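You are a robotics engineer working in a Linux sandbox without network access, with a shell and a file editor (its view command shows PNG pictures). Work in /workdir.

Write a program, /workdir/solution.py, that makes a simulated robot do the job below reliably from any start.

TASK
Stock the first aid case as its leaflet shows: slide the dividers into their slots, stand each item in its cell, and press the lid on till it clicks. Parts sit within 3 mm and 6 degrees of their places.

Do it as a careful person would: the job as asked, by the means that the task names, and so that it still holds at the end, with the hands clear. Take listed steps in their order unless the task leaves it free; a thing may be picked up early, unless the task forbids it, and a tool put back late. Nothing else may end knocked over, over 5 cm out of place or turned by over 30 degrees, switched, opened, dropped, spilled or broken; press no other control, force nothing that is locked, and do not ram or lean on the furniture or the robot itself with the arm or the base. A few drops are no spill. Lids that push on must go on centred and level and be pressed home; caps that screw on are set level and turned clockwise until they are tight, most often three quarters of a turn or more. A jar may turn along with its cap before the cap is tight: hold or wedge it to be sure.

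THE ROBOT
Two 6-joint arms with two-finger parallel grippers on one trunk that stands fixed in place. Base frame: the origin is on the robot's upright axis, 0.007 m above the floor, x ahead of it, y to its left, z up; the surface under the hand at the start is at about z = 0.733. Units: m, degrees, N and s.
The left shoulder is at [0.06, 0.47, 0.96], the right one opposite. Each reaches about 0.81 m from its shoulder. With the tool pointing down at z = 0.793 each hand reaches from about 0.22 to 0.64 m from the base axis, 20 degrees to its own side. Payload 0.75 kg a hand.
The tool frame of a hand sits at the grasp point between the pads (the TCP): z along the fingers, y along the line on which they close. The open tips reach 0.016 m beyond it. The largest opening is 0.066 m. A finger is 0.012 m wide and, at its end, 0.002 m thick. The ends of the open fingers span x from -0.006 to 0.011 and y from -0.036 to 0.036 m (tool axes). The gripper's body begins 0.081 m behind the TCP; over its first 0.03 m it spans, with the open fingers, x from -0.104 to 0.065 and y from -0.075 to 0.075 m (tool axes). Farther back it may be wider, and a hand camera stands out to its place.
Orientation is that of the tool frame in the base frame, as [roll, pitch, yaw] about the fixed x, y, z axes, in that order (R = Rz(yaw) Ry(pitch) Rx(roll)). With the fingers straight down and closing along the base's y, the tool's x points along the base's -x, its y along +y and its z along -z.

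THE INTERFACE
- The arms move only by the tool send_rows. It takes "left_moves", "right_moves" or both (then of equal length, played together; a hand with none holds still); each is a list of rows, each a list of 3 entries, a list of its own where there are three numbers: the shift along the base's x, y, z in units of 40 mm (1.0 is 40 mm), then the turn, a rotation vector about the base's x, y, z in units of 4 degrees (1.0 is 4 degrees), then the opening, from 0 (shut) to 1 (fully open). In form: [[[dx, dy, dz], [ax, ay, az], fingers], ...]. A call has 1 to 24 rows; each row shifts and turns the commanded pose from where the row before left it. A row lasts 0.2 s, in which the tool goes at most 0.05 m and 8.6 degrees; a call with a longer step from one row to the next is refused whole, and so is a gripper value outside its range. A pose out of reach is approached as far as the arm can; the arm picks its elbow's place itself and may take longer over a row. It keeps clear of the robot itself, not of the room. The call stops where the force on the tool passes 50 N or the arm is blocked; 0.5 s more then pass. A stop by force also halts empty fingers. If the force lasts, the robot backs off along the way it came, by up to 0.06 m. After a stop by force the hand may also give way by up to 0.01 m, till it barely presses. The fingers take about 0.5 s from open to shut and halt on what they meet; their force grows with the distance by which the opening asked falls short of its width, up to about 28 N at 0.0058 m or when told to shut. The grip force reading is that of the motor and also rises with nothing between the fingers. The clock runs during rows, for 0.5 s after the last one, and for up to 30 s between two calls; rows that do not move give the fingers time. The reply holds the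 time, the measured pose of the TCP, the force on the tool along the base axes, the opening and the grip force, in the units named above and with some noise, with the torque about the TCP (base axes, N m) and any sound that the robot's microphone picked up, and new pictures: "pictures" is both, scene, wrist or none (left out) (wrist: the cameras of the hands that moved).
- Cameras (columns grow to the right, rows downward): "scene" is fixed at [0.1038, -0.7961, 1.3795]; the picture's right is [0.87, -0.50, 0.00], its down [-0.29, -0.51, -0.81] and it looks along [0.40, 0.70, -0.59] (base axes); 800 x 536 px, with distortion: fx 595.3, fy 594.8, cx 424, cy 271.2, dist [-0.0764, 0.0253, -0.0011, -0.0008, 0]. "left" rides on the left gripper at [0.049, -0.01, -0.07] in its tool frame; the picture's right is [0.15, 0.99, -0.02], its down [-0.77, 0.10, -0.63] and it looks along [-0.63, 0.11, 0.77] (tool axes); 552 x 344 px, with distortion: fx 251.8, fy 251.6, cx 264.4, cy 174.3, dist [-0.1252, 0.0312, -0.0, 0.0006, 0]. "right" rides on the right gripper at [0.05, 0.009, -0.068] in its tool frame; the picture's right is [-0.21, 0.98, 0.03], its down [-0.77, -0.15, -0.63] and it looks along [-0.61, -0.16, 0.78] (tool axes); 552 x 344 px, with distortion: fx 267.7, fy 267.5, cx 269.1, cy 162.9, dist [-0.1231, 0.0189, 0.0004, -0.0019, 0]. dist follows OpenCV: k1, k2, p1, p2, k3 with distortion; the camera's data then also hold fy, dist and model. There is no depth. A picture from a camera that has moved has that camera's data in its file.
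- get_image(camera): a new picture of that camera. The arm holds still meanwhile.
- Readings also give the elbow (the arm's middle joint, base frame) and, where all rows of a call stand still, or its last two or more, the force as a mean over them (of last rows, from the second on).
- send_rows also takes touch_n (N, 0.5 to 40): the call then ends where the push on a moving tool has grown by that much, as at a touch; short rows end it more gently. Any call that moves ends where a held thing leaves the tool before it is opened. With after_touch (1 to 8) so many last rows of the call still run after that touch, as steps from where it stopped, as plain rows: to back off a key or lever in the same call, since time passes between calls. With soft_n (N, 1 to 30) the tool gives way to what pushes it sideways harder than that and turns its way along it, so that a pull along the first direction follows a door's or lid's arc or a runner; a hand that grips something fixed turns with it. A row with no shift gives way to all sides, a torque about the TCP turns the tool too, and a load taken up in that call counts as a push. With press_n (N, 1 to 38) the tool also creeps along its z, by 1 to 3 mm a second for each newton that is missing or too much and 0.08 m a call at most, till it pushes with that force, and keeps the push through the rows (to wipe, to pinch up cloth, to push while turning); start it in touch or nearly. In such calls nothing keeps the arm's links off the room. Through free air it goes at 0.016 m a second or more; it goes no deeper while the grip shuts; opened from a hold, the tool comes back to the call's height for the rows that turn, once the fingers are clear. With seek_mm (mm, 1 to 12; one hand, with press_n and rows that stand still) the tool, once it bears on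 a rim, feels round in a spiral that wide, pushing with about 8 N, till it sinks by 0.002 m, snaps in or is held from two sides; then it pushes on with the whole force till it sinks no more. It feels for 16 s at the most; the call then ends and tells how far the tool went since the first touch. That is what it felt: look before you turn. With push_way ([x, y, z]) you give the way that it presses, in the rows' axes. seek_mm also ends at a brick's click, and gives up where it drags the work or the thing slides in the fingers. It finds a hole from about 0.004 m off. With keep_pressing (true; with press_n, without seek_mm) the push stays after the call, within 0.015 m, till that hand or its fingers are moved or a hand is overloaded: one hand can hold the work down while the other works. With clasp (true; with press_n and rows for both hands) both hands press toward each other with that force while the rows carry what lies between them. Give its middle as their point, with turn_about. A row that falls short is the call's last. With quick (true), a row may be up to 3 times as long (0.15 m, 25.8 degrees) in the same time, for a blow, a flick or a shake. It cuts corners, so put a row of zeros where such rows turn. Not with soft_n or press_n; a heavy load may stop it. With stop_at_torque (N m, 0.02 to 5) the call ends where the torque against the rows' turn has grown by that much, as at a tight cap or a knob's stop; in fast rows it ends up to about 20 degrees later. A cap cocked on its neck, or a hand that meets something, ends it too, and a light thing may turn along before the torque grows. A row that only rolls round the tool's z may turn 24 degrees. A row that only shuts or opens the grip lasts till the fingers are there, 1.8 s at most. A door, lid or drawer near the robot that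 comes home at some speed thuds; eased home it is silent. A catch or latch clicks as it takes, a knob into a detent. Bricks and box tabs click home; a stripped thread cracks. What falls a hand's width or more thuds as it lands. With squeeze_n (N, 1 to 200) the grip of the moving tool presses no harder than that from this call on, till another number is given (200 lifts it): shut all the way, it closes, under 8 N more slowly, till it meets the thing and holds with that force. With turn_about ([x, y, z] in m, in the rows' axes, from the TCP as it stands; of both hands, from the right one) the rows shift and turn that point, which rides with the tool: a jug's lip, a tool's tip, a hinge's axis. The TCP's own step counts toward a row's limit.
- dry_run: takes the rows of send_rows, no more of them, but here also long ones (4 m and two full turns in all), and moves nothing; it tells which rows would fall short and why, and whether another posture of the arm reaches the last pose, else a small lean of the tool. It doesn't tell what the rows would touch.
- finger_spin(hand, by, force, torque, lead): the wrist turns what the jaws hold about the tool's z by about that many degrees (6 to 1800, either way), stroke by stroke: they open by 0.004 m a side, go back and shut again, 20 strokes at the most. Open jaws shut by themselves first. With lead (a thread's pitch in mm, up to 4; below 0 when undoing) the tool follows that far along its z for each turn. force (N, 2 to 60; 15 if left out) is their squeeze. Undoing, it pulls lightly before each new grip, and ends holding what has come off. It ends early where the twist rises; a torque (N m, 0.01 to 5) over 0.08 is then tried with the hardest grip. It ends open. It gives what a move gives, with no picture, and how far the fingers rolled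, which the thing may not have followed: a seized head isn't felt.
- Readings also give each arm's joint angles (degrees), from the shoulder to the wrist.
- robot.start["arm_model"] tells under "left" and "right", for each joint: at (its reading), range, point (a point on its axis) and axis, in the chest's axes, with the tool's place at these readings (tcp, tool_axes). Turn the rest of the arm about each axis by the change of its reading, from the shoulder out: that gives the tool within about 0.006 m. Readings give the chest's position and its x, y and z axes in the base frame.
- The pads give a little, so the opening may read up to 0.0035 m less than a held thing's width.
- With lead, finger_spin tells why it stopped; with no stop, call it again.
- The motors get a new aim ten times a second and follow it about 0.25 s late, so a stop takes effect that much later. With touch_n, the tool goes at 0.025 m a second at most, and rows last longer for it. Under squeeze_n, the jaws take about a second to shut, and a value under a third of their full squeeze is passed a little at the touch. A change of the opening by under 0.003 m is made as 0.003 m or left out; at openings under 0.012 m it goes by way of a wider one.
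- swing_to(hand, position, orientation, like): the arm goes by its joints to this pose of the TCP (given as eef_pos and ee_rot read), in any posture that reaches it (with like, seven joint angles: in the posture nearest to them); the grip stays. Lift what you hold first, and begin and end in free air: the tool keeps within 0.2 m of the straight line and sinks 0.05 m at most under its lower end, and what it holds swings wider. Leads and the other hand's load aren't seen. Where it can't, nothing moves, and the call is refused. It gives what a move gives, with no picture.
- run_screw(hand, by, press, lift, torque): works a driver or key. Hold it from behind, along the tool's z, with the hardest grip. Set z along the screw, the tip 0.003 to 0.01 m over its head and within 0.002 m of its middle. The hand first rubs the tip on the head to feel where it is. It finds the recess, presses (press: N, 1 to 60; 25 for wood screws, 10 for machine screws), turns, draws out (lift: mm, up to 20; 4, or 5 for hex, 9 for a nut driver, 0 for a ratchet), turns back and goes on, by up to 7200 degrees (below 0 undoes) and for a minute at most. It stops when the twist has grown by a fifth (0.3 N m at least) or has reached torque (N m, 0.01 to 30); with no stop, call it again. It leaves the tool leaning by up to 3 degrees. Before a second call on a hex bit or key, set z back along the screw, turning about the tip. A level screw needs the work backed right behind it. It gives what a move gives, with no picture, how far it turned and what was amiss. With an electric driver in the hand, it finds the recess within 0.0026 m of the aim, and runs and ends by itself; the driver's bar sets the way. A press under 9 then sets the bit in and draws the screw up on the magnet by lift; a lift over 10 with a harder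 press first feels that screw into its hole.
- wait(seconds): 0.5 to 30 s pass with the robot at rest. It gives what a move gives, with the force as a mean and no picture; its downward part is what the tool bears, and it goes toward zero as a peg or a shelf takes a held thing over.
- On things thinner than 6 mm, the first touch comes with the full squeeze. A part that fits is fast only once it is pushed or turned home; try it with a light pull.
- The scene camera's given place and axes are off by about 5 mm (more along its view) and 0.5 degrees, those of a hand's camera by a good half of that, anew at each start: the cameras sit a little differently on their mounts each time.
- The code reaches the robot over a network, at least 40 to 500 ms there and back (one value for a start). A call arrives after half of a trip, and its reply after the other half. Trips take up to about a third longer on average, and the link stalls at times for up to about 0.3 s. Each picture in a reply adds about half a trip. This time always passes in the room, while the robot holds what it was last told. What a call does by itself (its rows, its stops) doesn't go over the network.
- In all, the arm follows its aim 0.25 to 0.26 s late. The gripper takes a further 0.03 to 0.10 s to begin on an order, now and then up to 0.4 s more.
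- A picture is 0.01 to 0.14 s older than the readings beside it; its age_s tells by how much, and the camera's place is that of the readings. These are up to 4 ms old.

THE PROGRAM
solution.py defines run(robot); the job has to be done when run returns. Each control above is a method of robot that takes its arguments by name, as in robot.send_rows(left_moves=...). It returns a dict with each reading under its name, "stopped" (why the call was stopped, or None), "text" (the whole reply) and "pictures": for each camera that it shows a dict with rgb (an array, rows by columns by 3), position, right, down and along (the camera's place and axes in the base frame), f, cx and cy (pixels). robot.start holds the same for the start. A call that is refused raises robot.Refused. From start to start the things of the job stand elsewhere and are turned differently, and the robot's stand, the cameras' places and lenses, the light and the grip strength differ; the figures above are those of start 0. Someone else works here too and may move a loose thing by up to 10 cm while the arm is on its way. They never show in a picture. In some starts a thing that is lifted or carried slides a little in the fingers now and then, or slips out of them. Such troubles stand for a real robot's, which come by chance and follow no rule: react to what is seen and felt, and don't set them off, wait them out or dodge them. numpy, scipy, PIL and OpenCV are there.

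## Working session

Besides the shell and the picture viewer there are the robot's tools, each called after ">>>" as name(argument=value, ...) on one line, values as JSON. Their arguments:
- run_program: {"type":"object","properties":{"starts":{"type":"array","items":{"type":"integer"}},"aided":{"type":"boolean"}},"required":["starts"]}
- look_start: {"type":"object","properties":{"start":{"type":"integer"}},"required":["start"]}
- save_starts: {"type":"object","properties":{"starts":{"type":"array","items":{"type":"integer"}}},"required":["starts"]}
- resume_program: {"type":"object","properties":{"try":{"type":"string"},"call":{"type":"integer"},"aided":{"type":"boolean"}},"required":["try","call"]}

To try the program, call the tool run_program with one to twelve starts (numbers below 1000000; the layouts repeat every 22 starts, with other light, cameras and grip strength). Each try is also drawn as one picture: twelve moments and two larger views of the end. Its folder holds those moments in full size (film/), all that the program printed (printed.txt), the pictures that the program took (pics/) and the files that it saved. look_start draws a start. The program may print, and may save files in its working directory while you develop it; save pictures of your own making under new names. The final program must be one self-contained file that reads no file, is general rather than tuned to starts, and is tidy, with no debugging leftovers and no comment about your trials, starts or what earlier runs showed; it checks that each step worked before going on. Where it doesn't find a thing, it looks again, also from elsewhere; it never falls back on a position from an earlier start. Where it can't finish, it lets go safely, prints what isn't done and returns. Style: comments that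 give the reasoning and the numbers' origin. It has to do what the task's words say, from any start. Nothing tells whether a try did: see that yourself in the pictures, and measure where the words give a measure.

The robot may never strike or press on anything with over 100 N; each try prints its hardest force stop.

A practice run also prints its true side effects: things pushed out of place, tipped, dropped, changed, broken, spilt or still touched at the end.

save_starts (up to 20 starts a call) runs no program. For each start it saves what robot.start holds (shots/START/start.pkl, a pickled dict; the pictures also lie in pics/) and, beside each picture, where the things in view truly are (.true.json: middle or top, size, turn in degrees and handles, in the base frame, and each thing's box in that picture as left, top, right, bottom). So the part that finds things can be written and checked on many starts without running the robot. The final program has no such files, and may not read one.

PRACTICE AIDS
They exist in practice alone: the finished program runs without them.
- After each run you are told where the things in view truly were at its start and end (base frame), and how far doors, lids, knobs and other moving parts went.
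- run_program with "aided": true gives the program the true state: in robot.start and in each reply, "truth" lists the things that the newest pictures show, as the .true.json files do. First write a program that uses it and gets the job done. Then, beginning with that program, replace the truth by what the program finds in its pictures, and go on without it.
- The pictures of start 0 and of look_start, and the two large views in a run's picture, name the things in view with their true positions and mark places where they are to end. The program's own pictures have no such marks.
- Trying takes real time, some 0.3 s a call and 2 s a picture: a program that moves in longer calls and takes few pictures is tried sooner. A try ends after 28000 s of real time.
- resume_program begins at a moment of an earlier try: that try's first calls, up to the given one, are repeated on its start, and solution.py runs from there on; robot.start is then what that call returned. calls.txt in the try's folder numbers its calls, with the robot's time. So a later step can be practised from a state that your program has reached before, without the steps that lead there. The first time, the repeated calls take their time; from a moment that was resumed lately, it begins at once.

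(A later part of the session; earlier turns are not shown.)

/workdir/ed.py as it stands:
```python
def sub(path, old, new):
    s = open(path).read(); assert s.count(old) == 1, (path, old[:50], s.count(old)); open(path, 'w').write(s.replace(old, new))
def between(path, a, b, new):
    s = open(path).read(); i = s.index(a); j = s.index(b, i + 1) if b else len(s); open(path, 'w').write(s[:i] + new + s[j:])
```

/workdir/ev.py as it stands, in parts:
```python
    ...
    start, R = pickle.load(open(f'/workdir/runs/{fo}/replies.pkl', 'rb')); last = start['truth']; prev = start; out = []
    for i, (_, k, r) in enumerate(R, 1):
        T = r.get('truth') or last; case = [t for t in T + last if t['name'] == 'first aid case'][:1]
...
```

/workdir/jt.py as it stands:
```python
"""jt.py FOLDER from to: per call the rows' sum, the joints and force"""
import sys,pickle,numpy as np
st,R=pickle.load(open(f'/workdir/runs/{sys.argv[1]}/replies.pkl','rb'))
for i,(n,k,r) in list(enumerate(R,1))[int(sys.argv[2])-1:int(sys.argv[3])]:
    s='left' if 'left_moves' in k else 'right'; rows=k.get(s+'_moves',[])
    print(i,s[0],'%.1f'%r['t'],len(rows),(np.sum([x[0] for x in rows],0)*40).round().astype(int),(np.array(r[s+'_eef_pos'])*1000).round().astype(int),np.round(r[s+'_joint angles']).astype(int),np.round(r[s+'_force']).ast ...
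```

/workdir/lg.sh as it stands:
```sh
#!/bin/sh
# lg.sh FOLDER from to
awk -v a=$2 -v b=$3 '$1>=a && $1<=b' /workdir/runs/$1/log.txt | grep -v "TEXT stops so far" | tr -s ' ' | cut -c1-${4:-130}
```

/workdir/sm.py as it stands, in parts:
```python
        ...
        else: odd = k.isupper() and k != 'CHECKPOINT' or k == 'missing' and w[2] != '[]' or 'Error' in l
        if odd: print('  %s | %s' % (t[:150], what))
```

>>> run_program(starts=[73,74,75,76,77,78,79,80], aided=true)

```text
start 73: the program ran to its end; ended at 980 s after 429 calls; force stops 0; side effects: none; picture: runs/033_start73/film.png
truly, at the start (base frame, m): first aid case middle [0.486, 0.11, 0.757], turned -78.0 degrees; case divider middle [0.34, -0.137, 0.765], turned 98.0 degrees; case divider middle [0.349, -0.2, 0.765], turned 98.0 degrees; case divider middle [0.366, -0.248, 0.765], turned 110.0 degrees; case divider middle [0.363, -0.35, 0.765], turned 80.0 degrees; case divider middle [0.412, -0.116, 0.765], turned 92.0 degrees; case divider middle [0.419, -0.173, 0.765], turned -90.0 degrees; case divider middle [0.422, -0.263, 0.765], turned 96.0 degrees; case divider middle [0.442, -0.302, 0.765], turned -87.0 degrees; eye wash bottle middle [0.294, 0.307, 0.777], turned 8.0 degrees; burn gel jar middle [0.276, 0.503, 0.771], turned 50.0 degrees; bandage strip box middle [0.48, 0.311, 0.776], turned 105.0 degrees; gauze pad box middle [0.461, 0.381, 0.772], turned -157.0 degrees; elastic bandage middle [0.303, 0.398, 0.77]; exam glove box middle [0.45, 0.499, 0.774], turned 61.0 degrees; iodine bottle middle [0.357, 0.515, 0.778], turned -106.0 degrees
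truly, at the end (base frame, m): first aid case middle [0.369, 0.03, 0.757], turned 5.0 degrees; case divider middle [0.316, 0.06, 0.767], turned -175.0 degrees; case divider middle [0.466, 0.072, 0.767], turned -175.0 degrees; case divider middle [0.372, -0.006, 0.767], turned -175.0 degrees; case divider middle [0.447, 0.001, 0.767], turned -175.0 degrees; case divider middle [0.366, 0.064, 0.767], turned -175.0 degrees; case divider middle [0.416, 0.068, 0.767], turned 5.0 degrees; case divider middle [0.297, -0.011, 0.767], turned -175.0 degrees; case divider middle [0.347, -0.008, 0.767], turned 5.0 degrees; eye wash bottle middle [0.273, -0.015, 0.779], turned 11.0 degrees; burn gel jar middle [0.321, -0.011, 0.773], turned -142.0 degrees; bandage strip box middle [0.36, -0.007, 0.778], turned -176.0 degrees; gauze pad box middle [0.408, -0.002, 0.774], turned -174.0 degrees; elastic bandage middle [0.471, 0.004, 0.772]; exam glove box middle [0.279, 0.057, 0.776], turned 5.0 degrees; iodine bottle middle [0.343, 0.062, 0.78], turned -129.0 degrees
The case is stocked and its lid has clicked home.
calls 429 cpu 69

start 74: the program ran to its end; ended at 1298 s after 495 calls; force stops 0; side effects: none; picture: runs/033_start74/film.png
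truly, at the start (base frame, m): first aid case middle [0.535, -0.004, 0.76], turned -99.0 degrees; case divider middle [0.342, -0.148, 0.767], turned 73.0 degrees; case divider middle [0.31, -0.232, 0.767], turned 87.0 degrees; case divider middle [0.297, -0.268, 0.767], turned 71.0 degrees; case divider middle [0.279, -0.34, 0.767], turned 73.0 degrees; case divider middle [0.401, -0.178, 0.767], turned 73.0 degrees; case divider middle [0.377, -0.211, 0.767], turned 91.0 degrees; case divider middle [0.376, -0.291, 0.767], turned 78.0 degrees; case divider middle [0.345, -0.37, 0.767], turned 71.0 degrees; eye wash bottle middle [0.495, 0.322, 0.779], turned -68.0 degrees; burn gel jar middle [0.572, 0.334, 0.773], turned -15.0 degrees; bandage strip box middle [0.522, 0.228, 0.778], turned 82.0 degrees; gauze pad box middle [0.638, 0.297, 0.774], turned 174.0 degrees; elastic bandage middle [0.505, 0.412, 0.773]; exam glove box middle [0.649, 0.386, 0.776], turned 89.0 degrees; iodine bottle middle [0.556, 0.275, 0.78], turned -50.0 degrees
truly, at the end (base frame, m): first aid case middle [0.4, 0.044, 0.76], turned 73.0 degrees; case divider middle [0.367, 0.054, 0.769], turned -107.0 degrees; case divider middle [0.433, 0.034, 0.769], turned -107.0 degrees; case divider middle [0.456, 0.105, 0.769], turned -108.0 degrees; case divider middle [0.426, 0.01, 0.769], turned -107.0 degrees; case divider middle [0.382, 0.102, 0.769], turned -107.0 degrees; case divider middle [0.411, -0.038, 0.769], turned -107.0 degrees; case divider middle [0.351, 0.007, 0.769], turned -107.0 degrees; case divider middle [0.396, 0.15, 0.769], turned 73.0 degrees; eye wash bottle middle [0.403, -0.062, 0.781], turned -161.0 degrees; burn gel jar middle [0.42, -0.014, 0.775],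 turned -96.0 degrees; bandage strip box middle [0.43, 0.022, 0.78], turned 73.0 degrees; gauze pad box middle [0.446, 0.07, 0.776], turned 73.0 degrees; elastic bandage middle [0.463, 0.129, 0.774]; exam glove box middle [0.339, -0.03, 0.778], turned -107.0 degrees; iodine bottle middle [0.359, 0.03, 0.782], turned -173.0 degrees
Trying again, as the exam glove box is not where it was.
The case is stocked and its lid has clicked home.
calls 495 cpu 94

start 75: the program ran to its end; ended at 1072 s after 453 calls; force stops 0; side effects: none; picture: runs/033_start75/film.png
truly, at the start (base frame, m): first aid case middle [0.557, -0.07, 0.765], turned -104.0 degrees; case divider middle [0.405, -0.236, 0.772], turned 75.0 degrees; case divider middle [0.348, -0.321, 0.772], turned 70.0 degrees; case divider middle [0.341, -0.349, 0.772], turned 68.0 degrees; case divider middle [0.303, -0.414, 0.772], turned 61.0 degrees; case divider middle [0.456, -0.293, 0.772], turned 72.0 degrees; case divider middle [0.402, -0.336, 0.772], turned 44.0 degrees; case divider middle [0.404, -0.379, 0.772], turned 59.0 degrees; case divider middle [0.38, -0.429, 0.772], turned 43.0 degrees; eye wash bottle middle [0.458, 0.302, 0.784], turned 55.0 degrees; burn gel jar middle [0.445, 0.247, 0.778], turned -148.0 degrees; bandage strip box middle [0.505, 0.123, 0.783], turned 70.0 degrees; gauze pad box middle [0.606, 0.223, 0.779], turned 157.0 degrees; elastic bandage middle [0.405, 0.17, 0.777]; exam glove box middle [0.599, 0.307, 0.781], turned 82.0 degrees; iodine bottle middle [0.485, 0.172, 0.785], turned -43.0 degrees
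truly, at the end (base frame, m): first aid case middle [0.422, 0.024, 0.765], turned -9.0 degrees; case divider middle [0.477, 0.05, 0.775], turned 171.0 degrees; case divider middle [0.416, -0.011, 0.774], turned 171.0 degrees; case divider middle [0.491, -0.022, 0.775], turned 171.0 degrees; case divider middle [0.392, -0.007, 0.775], turned 171.0 degrees; case divider middle [0.378, 0.066, 0.775], turned 171.0 degrees; case divider middle [0.526, 0.043, 0.774], turned 172.0 degrees; case divider middle [0.342, 0.001, 0.775], turned 171.0 degrees; case divider middle [0.427, 0.059, 0.775], turned 171.0 degrees; eye wash bottle middle [0.317, 0.003, 0.787], turned 121.0 degrees; burn gel jar middle [0.368, -0.004, 0.78], turned -108.0 degrees; bandage strip box middle [0.403, -0.01, 0.785], turned 172.0 degrees; gauze pad box middle [0.452, -0.015, 0.781], turned 171.0 degrees; elastic bandage middle [0.517, -0.027, 0.78]; exam glove box middle [0.34, 0.072, 0.783], turned 171.0 degrees; iodine bottle middle [0.403, 0.062, 0.787], turned -67.0 degrees
Trying again, as the iodine bottle is not where it was.
The case is stocked and its lid has clicked home.
calls 453 cpu 93

start 76: the program ran to its end; ended at 1416 s after 576 calls; force stops 8, the hardest at 80 N; side effects: aid strips is still touched; picture: runs/033_start76/film.png
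truly, at the start (base frame, m): first aid case middle [0.452, -0.003, 0.753], turned -101.0 degrees; case divider middle [0.285, -0.203, 0.76], turned 90.0 degrees; case divider middle [0.277, -0.279, 0.76], turned 84.0 degrees; case divider middle [0.274, -0.325, 0.76], turned 66.0 degrees; case divider middle [0.281, -0.389, 0.76], turned 99.0 degrees; case divider middle [0.354, -0.2, 0.76], turned 79.0 degrees; case divider middle [0.339, -0.268, 0.76], turned 91.0 degrees; case divider middle [0.342, -0.327, 0.76], turned 71.0 degrees; case divider middle [0.33, -0.414, 0.76], turned 84.0 degrees; eye wash bottle middle [0.408, 0.336, 0.772], turned 128.0 degrees; burn gel jar middle [0.317, 0.434, 0.766], turned 68.0 degrees; bandage strip box middle [0.397, 0.229, 0.771], turned 74.0 degrees; gauze pad box middle [0.491, 0.417, 0.767], turned -32.0 degrees; elastic bandage middle [0.331, 0.233, 0.765]; exam glove box middle [0.584, 0.322, 0.765], turned 78.0 degrees; iodine bottle middle [0.322, 0.358, 0.773], turned -131.0 degrees
truly, at the end (base frame, m): first aid case middle [0.356, 0.03, 0.753], turned -4.0 degrees; case divider middle [0.358, 0.065, 0.762], turned 176.0 degrees; case divider middle [0.353, -0.006, 0.762], turned 176.0 degrees; case divider middle [0.428, -0.01, 0.762], turned 176.0 degrees; case divider middle [0.328, -0.004, 0.762], turned 176.0 degrees; case divider middle [0.409, 0.061, 0.762], turned 176.0 degrees; case divider middle [0.458, 0.058, 0.762], turned 176.0 degrees; case divider middle [0.278, 0.001, 0.762], turned 176.0 degrees; eye wash bottle middle [0.255, 0.005, 0.774], turned 32.0 degrees; burn gel jar middle [0.3, -0.004, 0.768], turned 47.0 degrees; bandage strip box middle [0.307, 0.491, 0.962], turned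 -1.0 degrees; gauze pad box middle [0.491, 0.417, 0.767], turned -32.0 degrees; elastic bandage middle [0.331, 0.233, 0.765]; exam glove box middle [0.27, 0.071, 0.771], turned 176.0 degrees; iodine bottle middle [0.334, 0.066, 0.775], turned -104.0 degrees; cotton ball jar middle [0.384, 0.063, 0.768], turned 159.0 degrees
Trying again, as the cold spray can cannot be put in as it is held.
Trying again, as the eye wash bottle is not where it was.
Trying again, as the eye wash bottle is not where it was.
Trying again, as the eye wash bottle is not where it was.
Trying again, as the bandage strip box is not where it was.
Trying again, as the bandage strip box does not go into its cell.
Trying again, as the left arm was stopped on its way.
Trying again, as the left arm was stopped on its way.
Trying again, as the left arm was stopped on its way.
Trying again, as the left arm was stopped on its way.
Trying again, as the left arm was stopped on its way.
Trying again, as the left arm was stopped on its way.
Trying again, as the left arm was stopped on its way.
Not done, as the bandage strip box would not go into its place. Still to be put in place: bandage strip box, gauze pad box, elastic bandage, lid.
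calls 576 cpu 155

start 77: the program ran to its end; ended at 961 s after 418 calls; force stops 0; side effects: none; picture: runs/033_start77/film.png
truly, at the start (base frame, m): first aid case middle [0.499, 0.023, 0.761], turned -94.0 degrees; case divider middle [0.305, -0.15, 0.768], turned 66.0 degrees; case divider middle [0.304, -0.202, 0.768], turned 86.0 degrees; case divider middle [0.268, -0.311, 0.768], turned 98.0 degrees; case divider middle [0.271, -0.351, 0.768], turned 81.0 degrees; case divider middle [0.353, -0.183, 0.768], turned 89.0 degrees; case divider middle [0.34, -0.251, 0.768], turned 97.0 degrees; case divider middle [0.349, -0.299, 0.768], turned 81.0 degrees; case divider middle [0.339, -0.345, 0.768], turned 89.0 degrees; eye wash bottle middle [0.492, 0.35, 0.781], turned -111.0 degrees; burn gel jar middle [0.421, 0.432, 0.775], turned -96.0 degrees; bandage strip box middle [0.543, 0.236, 0.78], turned 75.0 degrees; gauze pad box middle [0.554, 0.318, 0.776], turned 169.0 degrees; elastic bandage middle [0.393, 0.263, 0.774]; exam glove box middle [0.559, 0.394, 0.778], turned -88.0 degrees; iodine bottle middle [0.481, 0.411, 0.782], turned -114.0 degrees
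truly, at the end (base frame, m): first aid case middle [0.373, 0.042, 0.761], turned 64.0 degrees; case divider middle [0.32, 0.013, 0.77], turned -117.0 degrees; case divider middle [0.364, 0.103, 0.77], turned -116.0 degrees; case divider middle [0.386, 0.148, 0.77], turned 64.0 degrees; case divider middle [0.37, -0.04, 0.77], turned -116.0 degrees; case divider middle [0.342, 0.058, 0.77], turned -117.0 degrees; case divider middle [0.393, 0.004, 0.77], turned -116.0 degrees; case divider middle [0.405, 0.026, 0.77], turned -116.0 degrees; case divider middle [0.438, 0.094, 0.77], turned -117.0 degrees; eye wash bottle middle [0.36, -0.063, 0.782], turned 176.0 degrees; burn gel jar middle [0.382, -0.018, 0.776], turned -180.0 degrees; bandage strip box middle [0.399, 0.016, 0.781], turned 63.0 degrees; gauze pad box middle [0.422, 0.06, 0.777], turned 63.0 degrees; elastic bandage middle [0.449, 0.116, 0.775]; exam glove box middle [0.302, -0.02, 0.779], turned -117.0 degrees; iodine bottle middle [0.33, 0.036, 0.783], turned -169.0 degrees
The case is stocked and its lid has clicked home.
calls 418 cpu 75

start 78: the program ran to its end; ended at 1092 s after 442 calls; force stops 0; side effects: none; picture: runs/033_start78/film.png
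truly, at the start (base frame, m): first aid case middle [0.533, 0.135, 0.767], turned -82.0 degrees; case divider middle [0.4, -0.086, 0.775], turned 91.0 degrees; case divider middle [0.4, -0.137, 0.775], turned 93.0 degrees; case divider middle [0.395, -0.205, 0.775], turned 96.0 degrees; case divider middle [0.393, -0.263, 0.775], turned 99.0 degrees; case divider middle [0.454, -0.073, 0.775], turned 87.0 degrees; case divider middle [0.477, -0.157, 0.775], turned 92.0 degrees; case divider middle [0.474, -0.237, 0.775], turned 72.0 degrees; case divider middle [0.456, -0.297, 0.775], turned 83.0 degrees; eye wash bottle middle [0.434, 0.376, 0.787], turned -127.0 degrees; burn gel jar middle [0.465, 0.523, 0.781], turned 114.0 degrees; bandage strip box middle [0.543, 0.363, 0.786], turned -102.0 degrees; gauze pad box middle [0.529, 0.544, 0.782], turned 144.0 degrees; elastic bandage middle [0.368, 0.33, 0.781]; exam glove box middle [0.526, 0.43, 0.784], turned 102.0 degrees; iodine bottle middle [0.433, 0.478, 0.788], turned 38.0 degrees
truly, at the end (base frame, m): first aid case middle [0.435, 0.057, 0.767], turned 3.0 degrees; case divider middle [0.383, 0.089, 0.777], turned -177.0 degrees; case divider middle [0.483, 0.095, 0.777], turned -177.0 degrees; case divider middle [0.436, 0.022, 0.777], turned -177.0 degrees; case divider middle [0.512, 0.026, 0.777], turned -177.0 degrees; case divider middle [0.433, 0.092, 0.777], turned -177.0 degrees; case divider middle [0.533, 0.097, 0.777], turned -177.0 degrees; case divider middle [0.362, 0.018, 0.777], turned -177.0 degrees; case divider middle [0.411, 0.021, 0.777], turned -177.0 degrees; eye wash bottle middle [0.336, 0.017, 0.789], turned -152.0 degrees; burn gel jar middle [0.387, 0.019, 0.783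], turned 55.0 degrees; bandage strip box middle [0.423, 0.021, 0.788], turned -177.0 degrees; gauze pad box middle [0.474, 0.023, 0.784], turned -176.0 degrees; elastic bandage middle [0.537, 0.026, 0.782]; exam glove box middle [0.345, 0.088, 0.786], turned -177.0 degrees; iodine bottle middle [0.409, 0.09, 0.79], turned -2.0 degrees
The case is stocked and its lid has clicked home.
calls 442 cpu 81

start 79: the program ran to its end; ended at 1197 s after 490 calls; force stops 0; side effects: none; picture: runs/033_start79/film.png
truly, at the start (base frame, m): first aid case middle [0.492, 0.231, 0.758], turned -68.0 degrees; case divider middle [0.379, -0.034, 0.765], turned 112.0 degrees; case divider middle [0.363, -0.072, 0.765], turned 103.0 degrees; case divider middle [0.372, -0.132, 0.765], turned 95.0 degrees; case divider middle [0.407, -0.194, 0.765], turned 79.0 degrees; case divider middle [0.425, -0.004, 0.765], turned 88.0 degrees; case divider middle [0.449, -0.093, 0.765], turned 101.0 degrees; case divider middle [0.464, -0.154, 0.765], turned 111.0 degrees; case divider middle [0.453, -0.229, 0.765], turned -90.0 degrees; eye wash bottle middle [0.279, 0.474, 0.777], turned -136.0 degrees; burn gel jar middle [0.262, 0.57, 0.771], turned -137.0 degrees; bandage strip box middle [0.403, 0.398, 0.776], turned 103.0 degrees; gauze pad box middle [0.437, 0.487, 0.772], turned 8.0 degrees; elastic bandage middle [0.371, 0.471, 0.771]; exam glove box middle [0.424, 0.604, 0.774], turned 94.0 degrees; iodine bottle middle [0.33, 0.578, 0.778], turned 101.0 degrees
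truly, at the end (base frame, m): first aid case middle [0.381, 0.107, 0.758], turned 9.0 degrees; case divider middle [0.375, 0.141, 0.767], turned -171.0 degrees; case divider middle [0.425, 0.149, 0.767], turned -171.0 degrees; case divider middle [0.475, 0.157, 0.767], turned -171.0 degrees; case divider middle [0.361, 0.068, 0.767], turned -171.0 degrees; case divider middle [0.326, 0.134, 0.767], turned 9.0 degrees; case divider middle [0.312, 0.061, 0.767], turned -171.0 degrees; case divider middle [0.387, 0.072, 0.767], turned -171.0 degrees; case divider middle [0.461, 0.084, 0.767], turned 9.0 degrees; eye wash bottle middle [0.286, 0.057, 0.779], turned -145.0 degrees; burn gel jar middle [0.337, 0.063, 0.773], turned 175.0 degrees; bandage strip box middle [0.373, 0.071, 0.778], turned -172.0 degrees; gauze pad box middle [0.423, 0.078, 0.774], turned 9.0 degrees; elastic bandage middle [0.485, 0.085, 0.772]; exam glove box middle [0.289, 0.129, 0.776], turned 9.0 degrees; iodine bottle middle [0.351, 0.138, 0.78], turned 140.0 degrees
Trying again, as the leaflet cannot be read.
Trying again, as the leaflet cannot be read.
The case is stocked and its lid has clicked home.
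calls 490 cpu 97

start 80: the program ran to its end; ended at 1307 s after 481 calls; force stops 0; side effects: none; picture: runs/033_start80/film.png
truly, at the start (base frame, m): first aid case middle [0.557, 0.079, 0.761], turned -120.0 degrees; case divider middle [0.329, -0.103, 0.768], turned 67.0 degrees; case divider middle [0.306, -0.174, 0.768], turned 76.0 degrees; case divider middle [0.291, -0.227, 0.768], turned 81.0 degrees; case divider middle [0.269, -0.307, 0.768], turned 70.0 degrees; case divider middle [0.38, -0.142, 0.768], turned 63.0 degrees; case divider middle [0.37, -0.163, 0.768], turned 55.0 degrees; case divider middle [0.372, -0.228, 0.768], turned 80.0 degrees; case divider middle [0.346, -0.325, 0.768], turned 73.0 degrees; eye wash bottle middle [0.539, 0.433, 0.78], turned 51.0 degrees; burn gel jar middle [0.525, 0.358, 0.774], turned 124.0 degrees; bandage strip box middle [0.521, 0.304, 0.779], turned -92.0 degrees; gauze pad box middle [0.606, 0.371, 0.775], turned 169.0 degrees; elastic bandage middle [0.445, 0.315, 0.773]; exam glove box middle [0.626, 0.457, 0.777], turned -135.0 degrees; iodine bottle middle [0.458, 0.47, 0.781], turned -27.0 degrees
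truly, at the end (base frame, m): first aid case middle [0.387, 0.089, 0.761], turned 70.0 degrees; case divider middle [0.337, 0.054, 0.77], turned -110.0 degrees; case divider middle [0.389, 0.195, 0.77], turned -110.0 degrees; case divider middle [0.394, 0.006, 0.77], turned -111.0 degrees; case divider middle [0.411, 0.053, 0.77], turned 70.0 degrees; case divider middle [0.446, 0.147, 0.77], turned -110.0 degrees; case divider middle [0.42, 0.077, 0.77], turned 70.0 degrees; case divider middle [0.354, 0.101, 0.77], turned -110.0 degrees; case divider middle [0.372, 0.148, 0.77], turned -110.0 degrees; eye wash bottle middle [0.386, -0.016, 0.782], turned 43.0 degrees; burn gel jar middle [0.404, 0.028, 0.776], turned 102.0 degrees; bandage strip box middle [0.417, 0.065, 0.781], turned -110.0 degrees; gauze pad box middle [0.432, 0.113, 0.777], turned 70.0 degrees; elastic bandage middle [0.453, 0.171, 0.775]; exam glove box middle [0.322, 0.017, 0.779], turned 71.0 degrees; iodine bottle middle [0.345, 0.077, 0.783], turned -31.0 degrees
Trying again, as the iodine bottle is not where it was.
The case is stocked and its lid has clicked home.
calls 481 cpu 96
```

```bash
cd /workdir && python3 sm.py 033 | cut -c1-140 | grep -v "STOPPED stopped in row\|SHORT" | head -120; python3 ev.py 033_start76 033_start74 033_start75 033_start80 | cut -c1-900
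```

```text
== 033_start73
  382 fit held s0.47 c0.94 n74 | elastic b l c2.2 L20
  397 SEAT elastic bandage [-2.9 0. -0.5 -0.8 0.3 -0.7] s0.69 c0.92 | elastic b l c2.2 L20
  423 TEXT heard: snap | lid r c2.6 L25
  429 TEXT taken | lid r c2.6 L25
  429 FINAL eye[0.7,-2.1] bur[-1.1,-1.9] iod[1.7,-1.1] | lid r c2.6 L25
== 033_start74
  248 fit before s0.30 c0.17 n89 | exam glov l c1.6 L9
  248 MISHAP the exam glove box is not where it was | exam glov l c1.6 L9
  250 SEARCH ['exam glove box'] [645.5 385.3 866.7] | exam glov l c1.6 L9
  342 SEAT alcohol wipe box [2.7 1.4 0.2 -0.1 0. -0.2] s0.87 c0.98 | alcohol w l c1.6 L15
  344 UNSEATED alcohol wipe box | alcohol w l c1.6 L15
  413 SEAT bandage strip box [2.6 -0.5 -0.3 0.4 0.1 -0.3] s0.87 c0.86 | bandage s l c1.0 L10
  415 UNSEATED bandage strip box | bandage s l c1.0 L10
  460 fit held s0.48 c0.81 n164 | elastic b l c0.5 L0
  461 fit held s0.44 c0.82 n166 | elastic b l c0.5 L0
  465 fit held s0.47 c0.82 n164 | elastic b l c0.5 L0
  490 TEXT heard: snap | lid r c2.1 L30
  495 TEXT taken | lid r c2.1 L30
  495 FINAL | lid r c2.1 L30
== 033_start75
  201 CASE NOT SEEN | divider r c0.3 L0
  238 fit before s0.21 c0.45 n187 | iodine bo l c0.6 L5
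  238 MISHAP the iodine bottle is not where it was | iodine bo l c0.6 L5
  238 SEARCH ['iodine bottle'] [453.7 191. 857.2] | iodine bo l c0.6 L5
  389 fit held s0.43 c0.93 n97 | elastic b l c3.3 L35
  390 fit held s0.45 c0.96 n98 | elastic b l c3.3 L35
  394 fit held s0.43 c0.97 n98 | elastic b l c3.3 L35
  402 SEAT elastic bandage [2.9 -2.5 -0.1 -0.7 1.1 -2.7] s0.56 c0.83 | elastic b l c3.3 L35
  404 SEAT gauze pad box [-2.9 1.4 -0.2 0. -0.6 -0.3] s0.84 c0.70 | elastic b l c3.3 L35
  406 UNSEATED gauze pad box | elastic b l c3.3 L35
  447 TEXT heard: snap | lid r c3.0 L22
  453 TEXT taken | lid r c3.0 L22
  453 FINAL eye[-0.5,-1.9] gau[-1.8,1.2] ela[1.7,-0.6] | lid r c3.0 L22
== 033_start76
  41 surprise 8.4 | 
  226 in hand [-0.5 -0.2 -5.6 0.6 -0.3 0.3 | exam glov l c0.6 L0
  226 SHIFTED | exam glov l c0.6 L0
  228 in hand [0.9 -0.1 -6.7 -0.2 -1.2 -0.1 | exam glov l c0.6 L0
  273 SEAT cotton ball jar [2.7 3.3 -0.3 0.7 1.4 -0.1] s0.69 c0.85 | cotton ba l c0.5 L5
  275 UNSEATED cotton ball jar | cotton ba l c0.5 L5
  300 fit held s0.37 c0.54 n160 | cold spra l c0.6 L5
  301 fit held s0.41 c0.54 n150 | cold spra l c0.6 L5
  307 fit held s0.45 c0.59 n141 | cold spra l c0.6 L5
  308 in hand [14.7 1.5 -13.7 3. -21.5 1.2 | cold spra l c0.6 L5
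  308 SHIFTED | cold spra l c0.6 L5
  309 in hand [22.5 0.7 -7.9 2.3 -30.4 2.7 | cold spra l c0.6 L5
  309 MISHAP the cold spray can cannot be put in as it is held | cold spra l c0.6 L5
  309 SET DOWN (418.0 445.4 736.5 y-17.6 t0.4) | cold spra l c0.6 L5
  310 in hand [-31.6 -0.8 -1.6 -2.4 34.6 2.4 | cold spra l c0.6 L5
  344 in hand [-4.9 -0. 0.6 -0.3 3.4 -0.1 | alcohol w l c0.9 L10
  356 in hand [4.1 -0.8 -3.6 -0.7 -5. -0.3 | alcohol w l c0.9 L10
  356 SHIFTED | alcohol w l c0.9 L10
  369 SEAT alcohol wipe box [-3. -0.1 -0.3 -0.1 0.1 -0.5] s0.86 c0.97 | alcohol w l c0.9 L10
  371 UNSEATED alcohol wipe box | alcohol w l c0.9 L10
  391 fit before s0.12 c0.06 n179 | eye wash  l c0.5 L0
  391 MISHAP the eye wash bottle is not where it was | eye wash  l c0.5 L0
  391 SEARCH ['eye wash bottle'] [374.9 333.5 846.7] | eye wash  l c0.5 L0
  395 fit before s0.29 c0.61 n178 | eye wash  l c0.6 L0
  395 MISHAP the eye wash bottle is not where it was | eye wash  l c0.6 L0
  395 SEARCH ['eye wash bottle'] [377.9 316.8 851.7] | eye wash  l c0.6 L0
  399 fit before s0.30 c0.79 n180 | eye wash  l c0.6 L0
  399 shift [2.9 -8.6 0.9 0. -0. 0.2] | eye wash  l c0.6 L0
  399 MISHAP the eye wash bottle is not where it was | eye wash  l c0.6 L0
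  399 SEARCH ['eye wash bottle'] [370. 260.9 849.1] | eye wash  l c0.6 L0
  409 SET DOWN (327.0 -90.0 753.7 y90.0 t90.0) | eye wash  l c9.4 L115
  441 SEAT eye wash bottle [0.4 3.2 -0.1 0.2 -0. -0. ] s0.64 c0.88 | eye wash  r c3.8 L50
  461 fit before s0.42 c0.48 n177 | bandage s l c1.1 L5
  461 MISHAP the bandage strip box is not where it was | bandage s l c1.1 L5
  461 SEARCH ['bandage strip box'] [371.6 221. 863.1] | bandage s l c1.1 L5
  471 SET DOWN (532.5 152.0 742.2 y-0.0 t90.0) | bandage s l c9.0 L90
  472 in hand [0.7 0.8 -0.2 0.5 -6.1 -0.8 | bandage s l c9.0 L90
  536 in hand [-3.4 -0.1 0.6 -0.2 9.6 -0.2 | bandage s l c4.9 L45
  543 in hand [22.9 4.9 13.3 6.8 -19.8 -0.5 | bandage s l c4.9 L45
  550 in hand [29.6 0.2 10. 0.4 -34.2 -0.3 | bandage s l c4.9 L45
  556 MISHAP the bandage strip box does not go into its cell | bandage s l c4.9 L45
  556 SET DOWN (532.0 148.8 741.9 y179.8 t90.1) | bandage s l c4.9 L45
  559 MISHAP the left arm was stopped on its way | bandage s l c4.9 L45
  559 SET DOWN (532.0 148.8 741.9 y179.8 t90.1) | bandage s l c4.9 L45
  561 MISHAP the left arm was stopped on its way | bandage s l c4.9 L45
  561 SET DOWN (532.0 148.8 741.9 y179.8 t90.1) | bandage s l c4.9 L45
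  563 MISHAP the left arm was stopped on its way | bandage s l c4.9 L45
  563 SET DOWN (532.0 148.8 741.9 y179.8 t90.1) | bandage s l c4.9 L45
  565 MISHAP the left arm was stopped on its way | bandage s l c4.9 L45
  565 SET DOWN (532.0 148.8 741.9 y179.8 t90.1) | bandage s l c4.9 L45
  567 MISHAP the left arm was stopped on its way | bandage s l c4.9 L45
  567 SET DOWN (532.0 148.8 741.9 y179.8 t90.1) | bandage s l c4.9 L45
  569 MISHAP the left arm was stopped on its way | bandage s l c4.9 L45
  569 SET DOWN (532.0 148.8 741.9 y179.8 t90.1) | bandage s l c4.9 L45
  571 MISHAP the left arm was stopped on its way | bandage s l c4.9 L45
  571 SET DOWN (532.0 148.8 741.9 y179.8 t90.1) | bandage s l c4.9 L45
  576 TEXT taken | bandage s l c4.9 L45
  576 FINAL eye[1.0,2.9] bur[-3.4,-2.8] ban[-69.3,491.4,189.0]y3t119 gau[69.5,430.8,-2.0]y-28 ela[-139.5,235.8,-2.5] | bandage s l c4.9 L45
== 033_start77
  337 fit held s0.49 c0.95 n130 | burn gel  l c0.9 L5
  385 fit held s0.46 c0.92 n153 | elastic b l c0.5 L0
  386 fit held s0.49 c0.90 n150 | elastic b l c0.5 L0
  390 fit held s0.48 c0.91 n150 | elastic b l c0.5 L0
  413 TEXT heard: snap | lid r c1.6 L25
  418 TEXT taken | lid r c1.6 L25
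  418 FINAL | lid r c1.6 L25
== 033_start78
  378 fit held s0.42 c0.91 n94 | elastic b l c3.0 L30
  379 fit held s0.42 c0.90 n89 | elastic b l c3.0 L30
  383 fit held s0.42 c0.92 n97 | elastic b l c3.0 L30
  391 SEAT elastic bandage [0.6 -2.4 -0.3 -0.2 0.8 -1.5] s0.51 c0.93 | elastic b l c3.0 L30
  392 SEAT gauze pad box [-2.8 2.6 -0.7 0.7 -0.1 0.6] s0.86 c0.63 | elastic b l c3.0 L30
  392 SEAT elastic bandage [-2.6 -1.8 -0.1 -0.4 0. 3.2] s0.63 c0.89 | elastic b l c3.0 L30
  393 SEAT gauze pad box [-3.1 2.6 -0.2 0.4 -0.2 0.6] s0.91 c0.66 | elastic b l c3.0 L30
  394 UNSEATED gauze pad box | elastic b l c3.0 L30
  414 SEAT elastic bandage [-1.8 -1.7 -0.4 -0.3 0.8 0.8] s0.62 c0.88 | gauze pad l c2.3 L16
  436 TEXT heard: snap | lid r c7.7 L45
  442 TEXT taken | lid r c7.7 L45
  442 FINAL | lid r c7.7 L45
== 033_start79
  27 MISHAP the leaflet cannot be read | 
  53 MISHAP the leaflet cannot be read | 
  443 fit held s0.49 c0.93 n159 | elastic b l c0.8 L5
  444 fit held s0.49 c0.92 n164 | elastic b l c0.8 L5
  456 SEAT elastic bandage [-3.1 -2.3 -0.2 -0.3 0. 0.8] s0.69 c0.83 | elastic b l c0.8 L5Traceback (most recent call last):
  File "/workdir/ev.py", line 12, in <module>
    sliding = case and any(abs(r[s + '_finger_gap'] - .0198) < .002 or abs(r[s + '_finger_gap'] - .003) < .002 and r[s + '_eef_pos'][2] - case[0]['centre'][2] < .024 for s in gripped(case[0], .16))
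                                                                                                                                                                               ~~~~~~~^^^^^^^^^^^^^^
  File "/workdir/ev.py", line 11, in <lambda>
    gripped = lambda t, d: [s for s in ('left', 'right') if r[s + '_finger_gap'] < .05 and np.linalg.norm(inhand(t, r, s)) < d]
                                                            ~^^^^^^^^^^^^^^^^^^^
KeyError: 'left_finger_gap'
```

```bash
cd /workdir && sed -i "s/    for i, (_, k, r) in enumerate(R, 1):/    for i, (_, k, r) in enumerate([x for x in R if x[0] != 'get_image'], 1):/" ev.py && python3 - <<'EOF'
import sys; sys.path.insert(0,'/workdir')
from ed import *
sub('sm.py', "        if odd: print(", "        if k == 'TEXT' and w[2] in ('taken', 'heard:') and w[-1] != 'thud' or k == 'fit' and w[2] == 'held' and 'elastic' in what and float(w[-3][1:]) > .38: odd = False\n        if k == 'FINAL': what = ''\n        if odd: print(")
EOF
python3 sm.py 033_start79 033_start80 | cut -c1-140; python3 ev.py 033_start76 033_start74 033_start75 033_start80 033_start78 | cut -c1-1000
```

```text
== 033_start79
  27 MISHAP the leaflet cannot be read | 
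  53 MISHAP the leaflet cannot be read | 
  456 SEAT elastic bandage [-3.1 -2.3 -0.2 -0.3 0. 0.8] s0.69 c0.83 | elastic b l c0.8 L5
  490 FINAL ela[-0.6,-2.6] | 
== 033_start80
  250 in hand [-0.3 2.4 6.5 4.6 0.2 -0.1 | exam glov l c1.1 L0
  250 SHIFTED | exam glov l c1.1 L0
  252 in hand [1.9 2.2 6. 4. -2. -1.1 | exam glov l c1.1 L0
  264 SEAT exam glove box [2.4 -0.6 -0.2 -1.1 0.2 0.2] s0.74 c0.79 | exam glov l c1.1 L0
  266 UNSEATED exam glove box | exam glov l c1.1 L0
  286 fit before s0.16 c0.56 n187 | iodine bo l c0.4 L0
  286 MISHAP the iodine bottle is not where it was | iodine bo l c0.4 L0
  286 SEARCH ['iodine bottle'] [431.9 460.4 856.9] | iodine bo l c0.4 L0
  481 FINAL bur[-1.3,-2.0] exa[-2.6,0.9] | 
033_start76 82 case divider slides [2,-2,1]; 120 case divider slides [-3,0,-3]; 226 exam glove b slides [0,0,8]; 300 bandage stri [397,229,771]->[384,185,750] t100; 300 eye wash bot [408,336,772]->[385,286,757] t92; 426 eye wash bot slides [6,5,0]; 427 eye wash bot slides [1,16,2]; 534 bandage stri [504,152,743]->[503,152,783] t90; 535 bandage stri [503,152,783]->[365,116,886] t38; 536 bandage stri [365,116,886]->[304,71,865] t0; 541 bandage stri slides [-11,3,-7]; 548 bandage stri slides [-7,0,-9]
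033_start74 247 exam glove b [649,386,776]->[619,393,776] t0; 277 iodine bottl slides [-1,1,-4]; 438 gauze pad bo slides [-1,-1,-3]
033_start75 34 first aid ca [558,-70,765]->[550,-71,765] t0; 35 first aid ca [550,-71,765]->[537,-74,765] t0; 36 first aid ca [537,-74,765]->[523,-72,765] t0; 37 first aid ca [523,-72,765]->[510,-71,765] t0; 38 first aid ca [510,-71,765]->[496,-71,765] t0; 39 first aid ca [496,-71,765]->[484,-71,765] t0; 40 first aid ca [484,-71,765]->[472,-72,765] t0; 41 first aid ca [472,-72,765]->[461,-72,765] t0; 191 case divider slides [-1,-1,-4]; 225 exam glove b slides [-1,1,-4]; 238 iodine bottl [485,172,785]->[549,191,785] t0; 349 bandage stri slides [-1,0,-3]; 367 gauze pad bo slides [-2,1,-3]; 388 elastic band slides [2,5,-5]
033_start80 33 first aid ca [557,79,761]->[549,83,761] t0; 34 first aid ca [549,83,761]->[542,76,761] t0; 35 first aid ca [542,76,761]->[532,72,761] t0; 36 first aid ca [532,72,761]->[520,69,761] t0; 37 first aid ca [520,69,761]->[509,66,761] t0; 38 first aid ca [509,66,761]->[497,64,761] t0; 39 first aid ca [497,64,761]->[485,61,761] t0; 40 first aid ca [485,61,761]->[475,60,761] t0; 41 first aid ca [475,60,761]->[467,60,761] t0; 42 first aid ca [467,60,761]->[461,61,761] t0; 43 first aid ca [461,61,761]->[453,58,761] t0; 57 case divider slides [2,2,2]; 58 case divider slides [-2,1,-3]; 241 exam glove b slides [0,-2,-4]
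033_start78 109 case divider slides [-7,-1,-6]; 110 case divider slides [7,-2,0]; 114 case divider slides [-1,3,1]; 116 case divider slides [2,-2,0]; 134 case divider slides [-3,0,-4]
```

```bash
cd /workdir && ./lg.sh 033_start76 288 301 150 | grep -v "surprise" ; python3 jt.py 033_start76 296 301; grep -n " fit " runs/033_start76/log.txt | awk '$2<40' | grep -i "bottle\|box\|jar\|can\|bandage" | tr -s ' ' | cut -c1-100 | head -14; cat tk.py
```

```text
288 feel [ 0.5 -0.6 -0.5 0.1 -0.1 0.1]
288 fit held (380.3 59.8 754.8 y11.2 t0.1) s0.69 c0.93 n120
288 in hand [-0.1 -0. 0.4 0.2 -0.1 0. ]
288 fit near (352.3 27.2 733.9 y-3.9 t0.3) s0.74 c0.97 n254
288 truth case divider [49.7 34.6 28. ] tilt 0 yaw 0 mine [25.5 34.1 49.1] tilt 0.4 yaw 15.1
289 feel [ 0.3 -0.6 1.3 0.1 -0.2 0.1]
289 weight 0.14
292 fit case (352.6 27.4 733.5 y-3.8 t0.4) s0.78 c0.94 n502
292 fit after (24.3 35.1 5.9 y15.6 t1.1) s0.73 c0.88 n95
292 SEAT cotton ball jar [-0.1 -0.2 -0.1 0.4 1.1 0.6] s0.73 c0.88
292 truth case divider [49.7 34.6 28. ] tilt 0 yaw 0 mine [24.9 34.9 33.8] tilt 1.1 yaw 15.6
292 CHECKPOINT 8 cpu 66
292 take cold spray can left (416.1 445.8 734.7 y-17.1 t0.0) cost 0.6 tip [ 0. 0. 37.] axis [ 8.7 0. -99.6]
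293 fit before (418.2 445.2 736.7 y-2.3 t0.3) s0.70 c0.93 n153
293 shift [ 2.2 -0.6 2. 0.2 0.3 -0.1]
295 fit before (418.0 445.4 736.5 y-2.6 t0.4) s0.70 c0.92 n143
295 shift [-0.2 0.2 -0.2 0. 0. -0.3]
296 feel [-0.8 0.2 -1.1 0. 0.4 0. ]
298 gap 39.1 8.1
300 fit held (429.1 94.9 830.1 y-33.7 t1.2) s0.37 c0.54 n160
300 in hand [ 0.2 -0.8 -1.1 -1. 0.2 0. ]
300 fit case (352.8 27.6 733.2 y-4.0 t0.6) s0.78 c0.95 n269
301 fit held (430.6 57.8 818.5 y-34.2 t0.7) s0.41 c0.54 n150
301 in hand [ 0.3 -0. -1.3 1. 0.3 -0.2]
301 fit near (352.7 27.5 733.5 y-3.9 t0.3) s0.78 c0.96 n253
301 truth case divider [99.9 34. 28. ] tilt 0 yaw 0 mine [ 75. 35.3 122.8] tilt 0.3 yaw -30.1
296 l 719.5 8 [  0   0 -43] [422 446 790] [  3  20   0 122   2  34 -17] [ 0 -1  5] 51.0 
297 l 721.1 1 [0 0 0] [421 445 789] [  3  20   0 122   2  33 -18] [1 0 4] 39.1 
298 l 722.0 1 [0 0 0] [421 445 789] [  3  20   0 122   2  33 -18] [ 2 -1  4] 39.1 
299 l 723.8 6 [ 8  0 53] [422 446 831] [  3  13   0 121   1  40 -17] [ 2 -1 -7] 36.9 
300 l 728.0 16 [   5 -356   49] [433  94 884] [46 35  0 72 -1 67 10] [-10  11  -2] 36.9 
301 l 731.1 6 [ -2 -35 -16] [434  57 873] [48 42  0 62 -1 70 13] [ 2 -2  3] 36.9 
44: 27 fit alcohol wipe box (477.4 249.8 734.3 y115.6 t0.0) s0.78 c0.93 n532
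45: 27 fit elastic bandage (325.6 231.5 734.8 y-0.5 t0.0) s0.77 c0.94 n392
46: 27 fit cotton ball jar (388.0 281.5 735.3 y0.9 t0.0) s0.73 c0.99 n386
47: 27 fit cold spray can (416.1 445.8 734.7 y-2.1 t0.0) s0.72 c0.95 n280
48: 27 fit burn gel jar (310.7 432.5 736.1 y1.5 t0.0) s0.71 c0.96 n318
49: 27 fit exam glove box (579.4 321.8 731.2 y78.2 t0.0) s0.80 c0.79 n558
50: 27 fit eye wash bottle (402.8 335.4 735.1 y0.9 t0.0) s0.64 c0.96 n544
51: 27 fit iodine bottle (315.8 357.1 735.2 y-1.2 t0.0) s0.66 c0.83 n503
52: 27 fit gauze pad box (485.9 417.2 734.9 y147.6 t0.0) s0.79 c0.57 n410
53: 27 fit bandage strip box (391.8 226.3 734.0 y74.7 t0.0) s0.79 c0.54 n334
"""tk.py FOLDER name a b: a thing's true pose in the case (or base) per call, with gap, tool z and force"""
import sys,pickle,numpy as np
st,R=pickle.load(open(f'/workdir/runs/{sys.argv[1]}/replies.pkl','rb'))
for i in range(int(sys.argv[3]),int(sys.argv[4])+1):
    _,k,r=R[i-1]; s='left' if 'left_moves' in k else 'right'; T=r.get('truth') or []; c=[t for t in T if t['name']=='first aid case']; o=''
    for t in T:
        if sys.argv[2] in t['name']:
            p=np.array(t['centre'])*1000; y=t.get('yaw',0)
            if c and t is not c[0] and np.linalg.norm(p/1000-c[0]['centre'])<.2:
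                a=np.radians((c[0]['yaw']+135)%180-135); d=p-np.array(c[0]['centre'])*1000; p=np.array([d[0]*np.cos(a)+d[1]*np.sin(a),d[1]*np.cos(a)-d[0]*np.sin(a),d[2]+18]); y=(y-c[0]['yaw']+90)%180-90
            if sys.argv[2]!='divider' or np.linalg.norm(np.subtract(t['centre'],r[s+'_eef_pos']))<.03: o+=' %s t%s y%.0f'%(p.round().astype(int).tolist(),t.get('tilt'),y)
    print(i,s[0],'n%d'%len(k[s+'_moves']),'g%.0f/%.0f'%(r[s+'_finger_gap']*1000,k[s+'_moves'][-1][2]*66),(np.array(r[s+'_eef_pos'])*1000).round().astype(int).tolist(),'F',np.round(r[s+'_force']).astype(int).tolist(),o)
```

```bash
cd /workdir && ./lg.sh 033_start76 461 562 140 | grep -v "surprise\|truth\|fit case\|fit near\|fit bandage\|fit tray\| shift" | cut -c1-135 | head -100; python3 jt.py 033_start76 555 560
```

```text
461 fit before (364.1 187.4 733.7 y71.2 t0.4) s0.42 c0.48 n177
461 MISHAP the bandage strip box is not where it was
461 CHECKPOINT 4 cpu 116
461 SEARCH ['bandage strip box'] [371.6 221. 863.1]
464 take bandage strip box left (391.5 214.0 752.8 y67.2 t99.6) cost 9.0 tip [ 0. 0. 37.] axis [-100. 0. -0.]
465 fit before (391.1 212.7 754.6 y-112.8 t99.7) s0.71 c0.82 n223
467 fit before (390.9 213.3 754.6 y-112.5 t99.5) s0.67 c0.83 n209
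468 feel [-0.8 -0.5 -0.6 0.1 -0.1 -0.1]
470 gap 44.5 6.7
471 SET DOWN (532.5 152.0 742.2 y-0.0 t90.0)
472 fit held (531.2 154.1 781.4 y-0.5 t95.8) s0.61 c0.85 n185
472 in hand [ 0.7 0.8 -0.2 0.5 -6.1 -0.8]
473 feel [-0.1 -1.3 1.3 0.2 -0.2 -0. ]
474 feel [-0.4 -1.6 1.1 -0.2 -0.4 -0.1]
474 weight 0.43
476 CHECKPOINT 4 cpu 142
478 station (316.4 16.1 733.9 y86.2 t0.0) room [43.5 28.5 18.1 24.2 32.9 40.4 43.5 37.5 37.5 36.1 40.5 46.5 54.3]
478 slide right (352.4 28.1 733.9 y-3.8 t0.0) (316.4 16.1 733.9 y86.2 t0.0) grip [128.3 -25.8 37.4] cost 6.4
483 feel [-0.3 -0.6 0.3 0. 0. 0.1]
485 gap 0.0066
489 now (353.0 26.4 733.8 y-3.7 t0.0)
489 station (317.0 14.4 733.8 y86.3 t0.0) room [45. 30. 18.1 22.7 32.9 40.4 43.5 39. 37.5 37.3 41.8 48. 55.8]
489 slide right (353.0 26.4 733.8 y-3.7 t0.0) (317.0 14.4 733.8 y86.3 t0.0) grip [128.3 -25.8 37.4] cost 6.4
492 feel [-1.2 -0.5 -1.7 -0.3 0.2 0.4]
494 gap 0.0066
498 now (351.7 26.5 733.9 y-3.8 t0.0)
498 station (315.7 14.5 733.9 y86.2 t0.0) room [45. 30. 18.8 24.2 34.2 41.5 43.5 39. 37.5 37.5 42. 48. 56. ]
498 slide right (351.7 26.5 733.9 y-3.8 t0.0) (315.7 14.5 733.9 y86.2 t0.0) grip [128.3 -25.8 37.4] cost 6.3
501 feel [-0.2 -0.2 0.3 -0. 0.1 0.3]
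503 gap 0.0066
507 now (351.7 26.3 733.8 y-3.8 t0.0)
507 station (315.7 14.3 733.8 y86.2 t0.0) room [45. 30. 19.6 25.7 35.6 41.5 43.5 39. 37.5 37.5 42. 48. 55.8]
507 slide right (351.7 26.3 733.8 y-3.8 t0.0) (315.7 14.3 733.8 y86.2 t0.0) grip [128.3 -25.8 37.4] cost 6.3
510 feel [-1.1 -1. -2.7 -0.1 -0. 0.1]
512 gap 0.0066
516 now (351.5 26.6 733.8 y-3.8 t0.0)
516 station (315.5 14.6 733.8 y86.2 t0.0) room [45. 30. 18.8 24.2 34.2 41.5 43.5 39. 37.5 37.5 42. 46.5 56. ]
516 slide right (351.5 26.6 733.8 y-3.8 t0.0) (315.5 14.6 733.8 y86.2 t0.0) grip [128.3 -25.8 37.4] cost 6.3
519 feel [-1.4 -2.2 -2.7 -0.4 0.4 0.3]
521 gap 0.0066
525 now (350.9 26.6 733.8 y-3.9 t0.0)
525 take bandage strip box left (532.5 152.0 742.2 y180.0 t90.0) cost 4.9 tip [ 0. 0. 54.] axis [ 70.7 8.6 -70.2]
528 fit before (532.0 148.3 742.5 y-0.3 t90.2) s0.70 c0.82 n218
530 fit before (532.0 148.8 741.9 y-0.2 t90.1) s0.60 c0.83 n182
531 feel [-1.5 -0.3 -0. -0.1 -0.1 -0.2]
533 gap 44.5 6.1
536 fit held (294.3 69.2 830.8 y-4.1 t9.9) s0.72 c0.86 n186
536 in hand [-3.4 -0.1 0.6 -0.2 9.6 -0.2]
537 fit held (332.9 -7.5 819.2 y-4.1 t1.5) s0.73 c0.86 n186
537 in hand [-0.5 0.2 -0. 0.1 1. -0. ]
539 feel [ 0.2 0.4 -1.1 -0.1 0.1 0.1]
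540 feel [ 0.5 -0. 5.8 0. -0.4 -0.3]
541 feel [-8.1 -7. 7.7 -0.9 -0.5 -1.4]
543 fit held (318.0 73.8 844.8 y-4.8 t20.7) s0.70 c0.84 n171
543 in hand [ 22.9 4.9 13.3 6.8 -19.8 -0.5]
544 fit held (334.8 -7.3 818.6 y-3.9 t0.5) s0.67 c0.85 n218
544 in hand [ 0.2 0.6 -0.2 0.4 0.2 0.4]
546 feel [-0.1 0.8 0.1 -0.1 0.1 0.1]
547 feel [ 1. 0. 3.2 -0.1 -0.2 -0.2]
548 feel [ 4.1 -3.5 11.7 -0.9 -1.2 -0.6]
550 fit held (363.8 68.1 841.8 y-4.2 t34.2) s0.56 c0.80 n206
550 in hand [ 29.6 0.2 10. 0.4 -34.2 -0.3]
551 fit held (334.5 -6.0 818.0 y-3.7 t0.6) s0.53 c0.75 n207
551 in hand [-1. -0.2 -2.9 -0.3 0.7 0.5]
553 feel [ 1. 0.2 -0.5 -0.1 -0.1 0.1]
554 feel [ 0.6 -0.3 0.5 -0.1 -0.1 0.1]
555 feel [10. -1. 9.9 -1.3 -1.3 0.6]
556 MISHAP the bandage strip box does not go into its cell
556 CHECKPOINT 4 cpu 155
556 SET DOWN (532.0 148.8 741.9 y179.8 t90.1)
558 STOPPED stopped in row 12 (left hand): the force on the tool passed its limit at 62 N (the readings are from after the stop); the c
558 SHORT [-59.4 57.6 98.4 120. 75.9 27.4] 
559 MISHAP the left arm was stopped on its way
559 CHECKPOINT 4 cpu 155
559 SET DOWN (532.0 148.8 741.9 y179.8 t90.1)
560 STOPPED stopped in row 11 (left hand): the force on the tool passed its limit at 76 N (the readings are from after the stop); the c
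560 SHORT [-58.7 57.6 99.8 122.6 77.6 23.9] 
561 MISHAP the left arm was stopped on its way
561 CHECKPOINT 4 cpu 155
561 SET DOWN (532.0 148.8 741.9 y179.8 t90.1)
562 STOPPED stopped in row 10 (left hand): the force on the tool passed its limit at 80 N (the readings are from after the stop); the c
562 SHORT [-58.6 57.4 100. 122.2 77.2 25. ] 
555 l 1371.8 5 [  0   0 -20] [338  -9 841] [61 45  0 63 -3 68 56] [ 6 -5 11] 43.3 
556 l 1374.1 8 [ 1 -3 98] [328  -9 907] [62 41  0 57 -2 79 56] [ 0 -1 -6] 43.3 
557 l 1379.6 24 [107 134  17] [436 122 931] [ 65  35   0  99 -91  76 -20] [  4 -11  -7] 43.3 
558 l 1382.5 12 [  24   26 -156] [453 135 844] [  59   46    0  110 -120   76  -27] [ 1 -2  0] 43.3 
559 l 1383.4 1 [0 0 0] [453 135 844] [  59   46    0  110 -120   76  -27] [ 1 -3  1] 43.3 
560 l 1386.1 11 [  6  17 -57] [454 140 847] [  59   46    0  111 -123   78  -24] [ 0 -3  4] 43.3 
```

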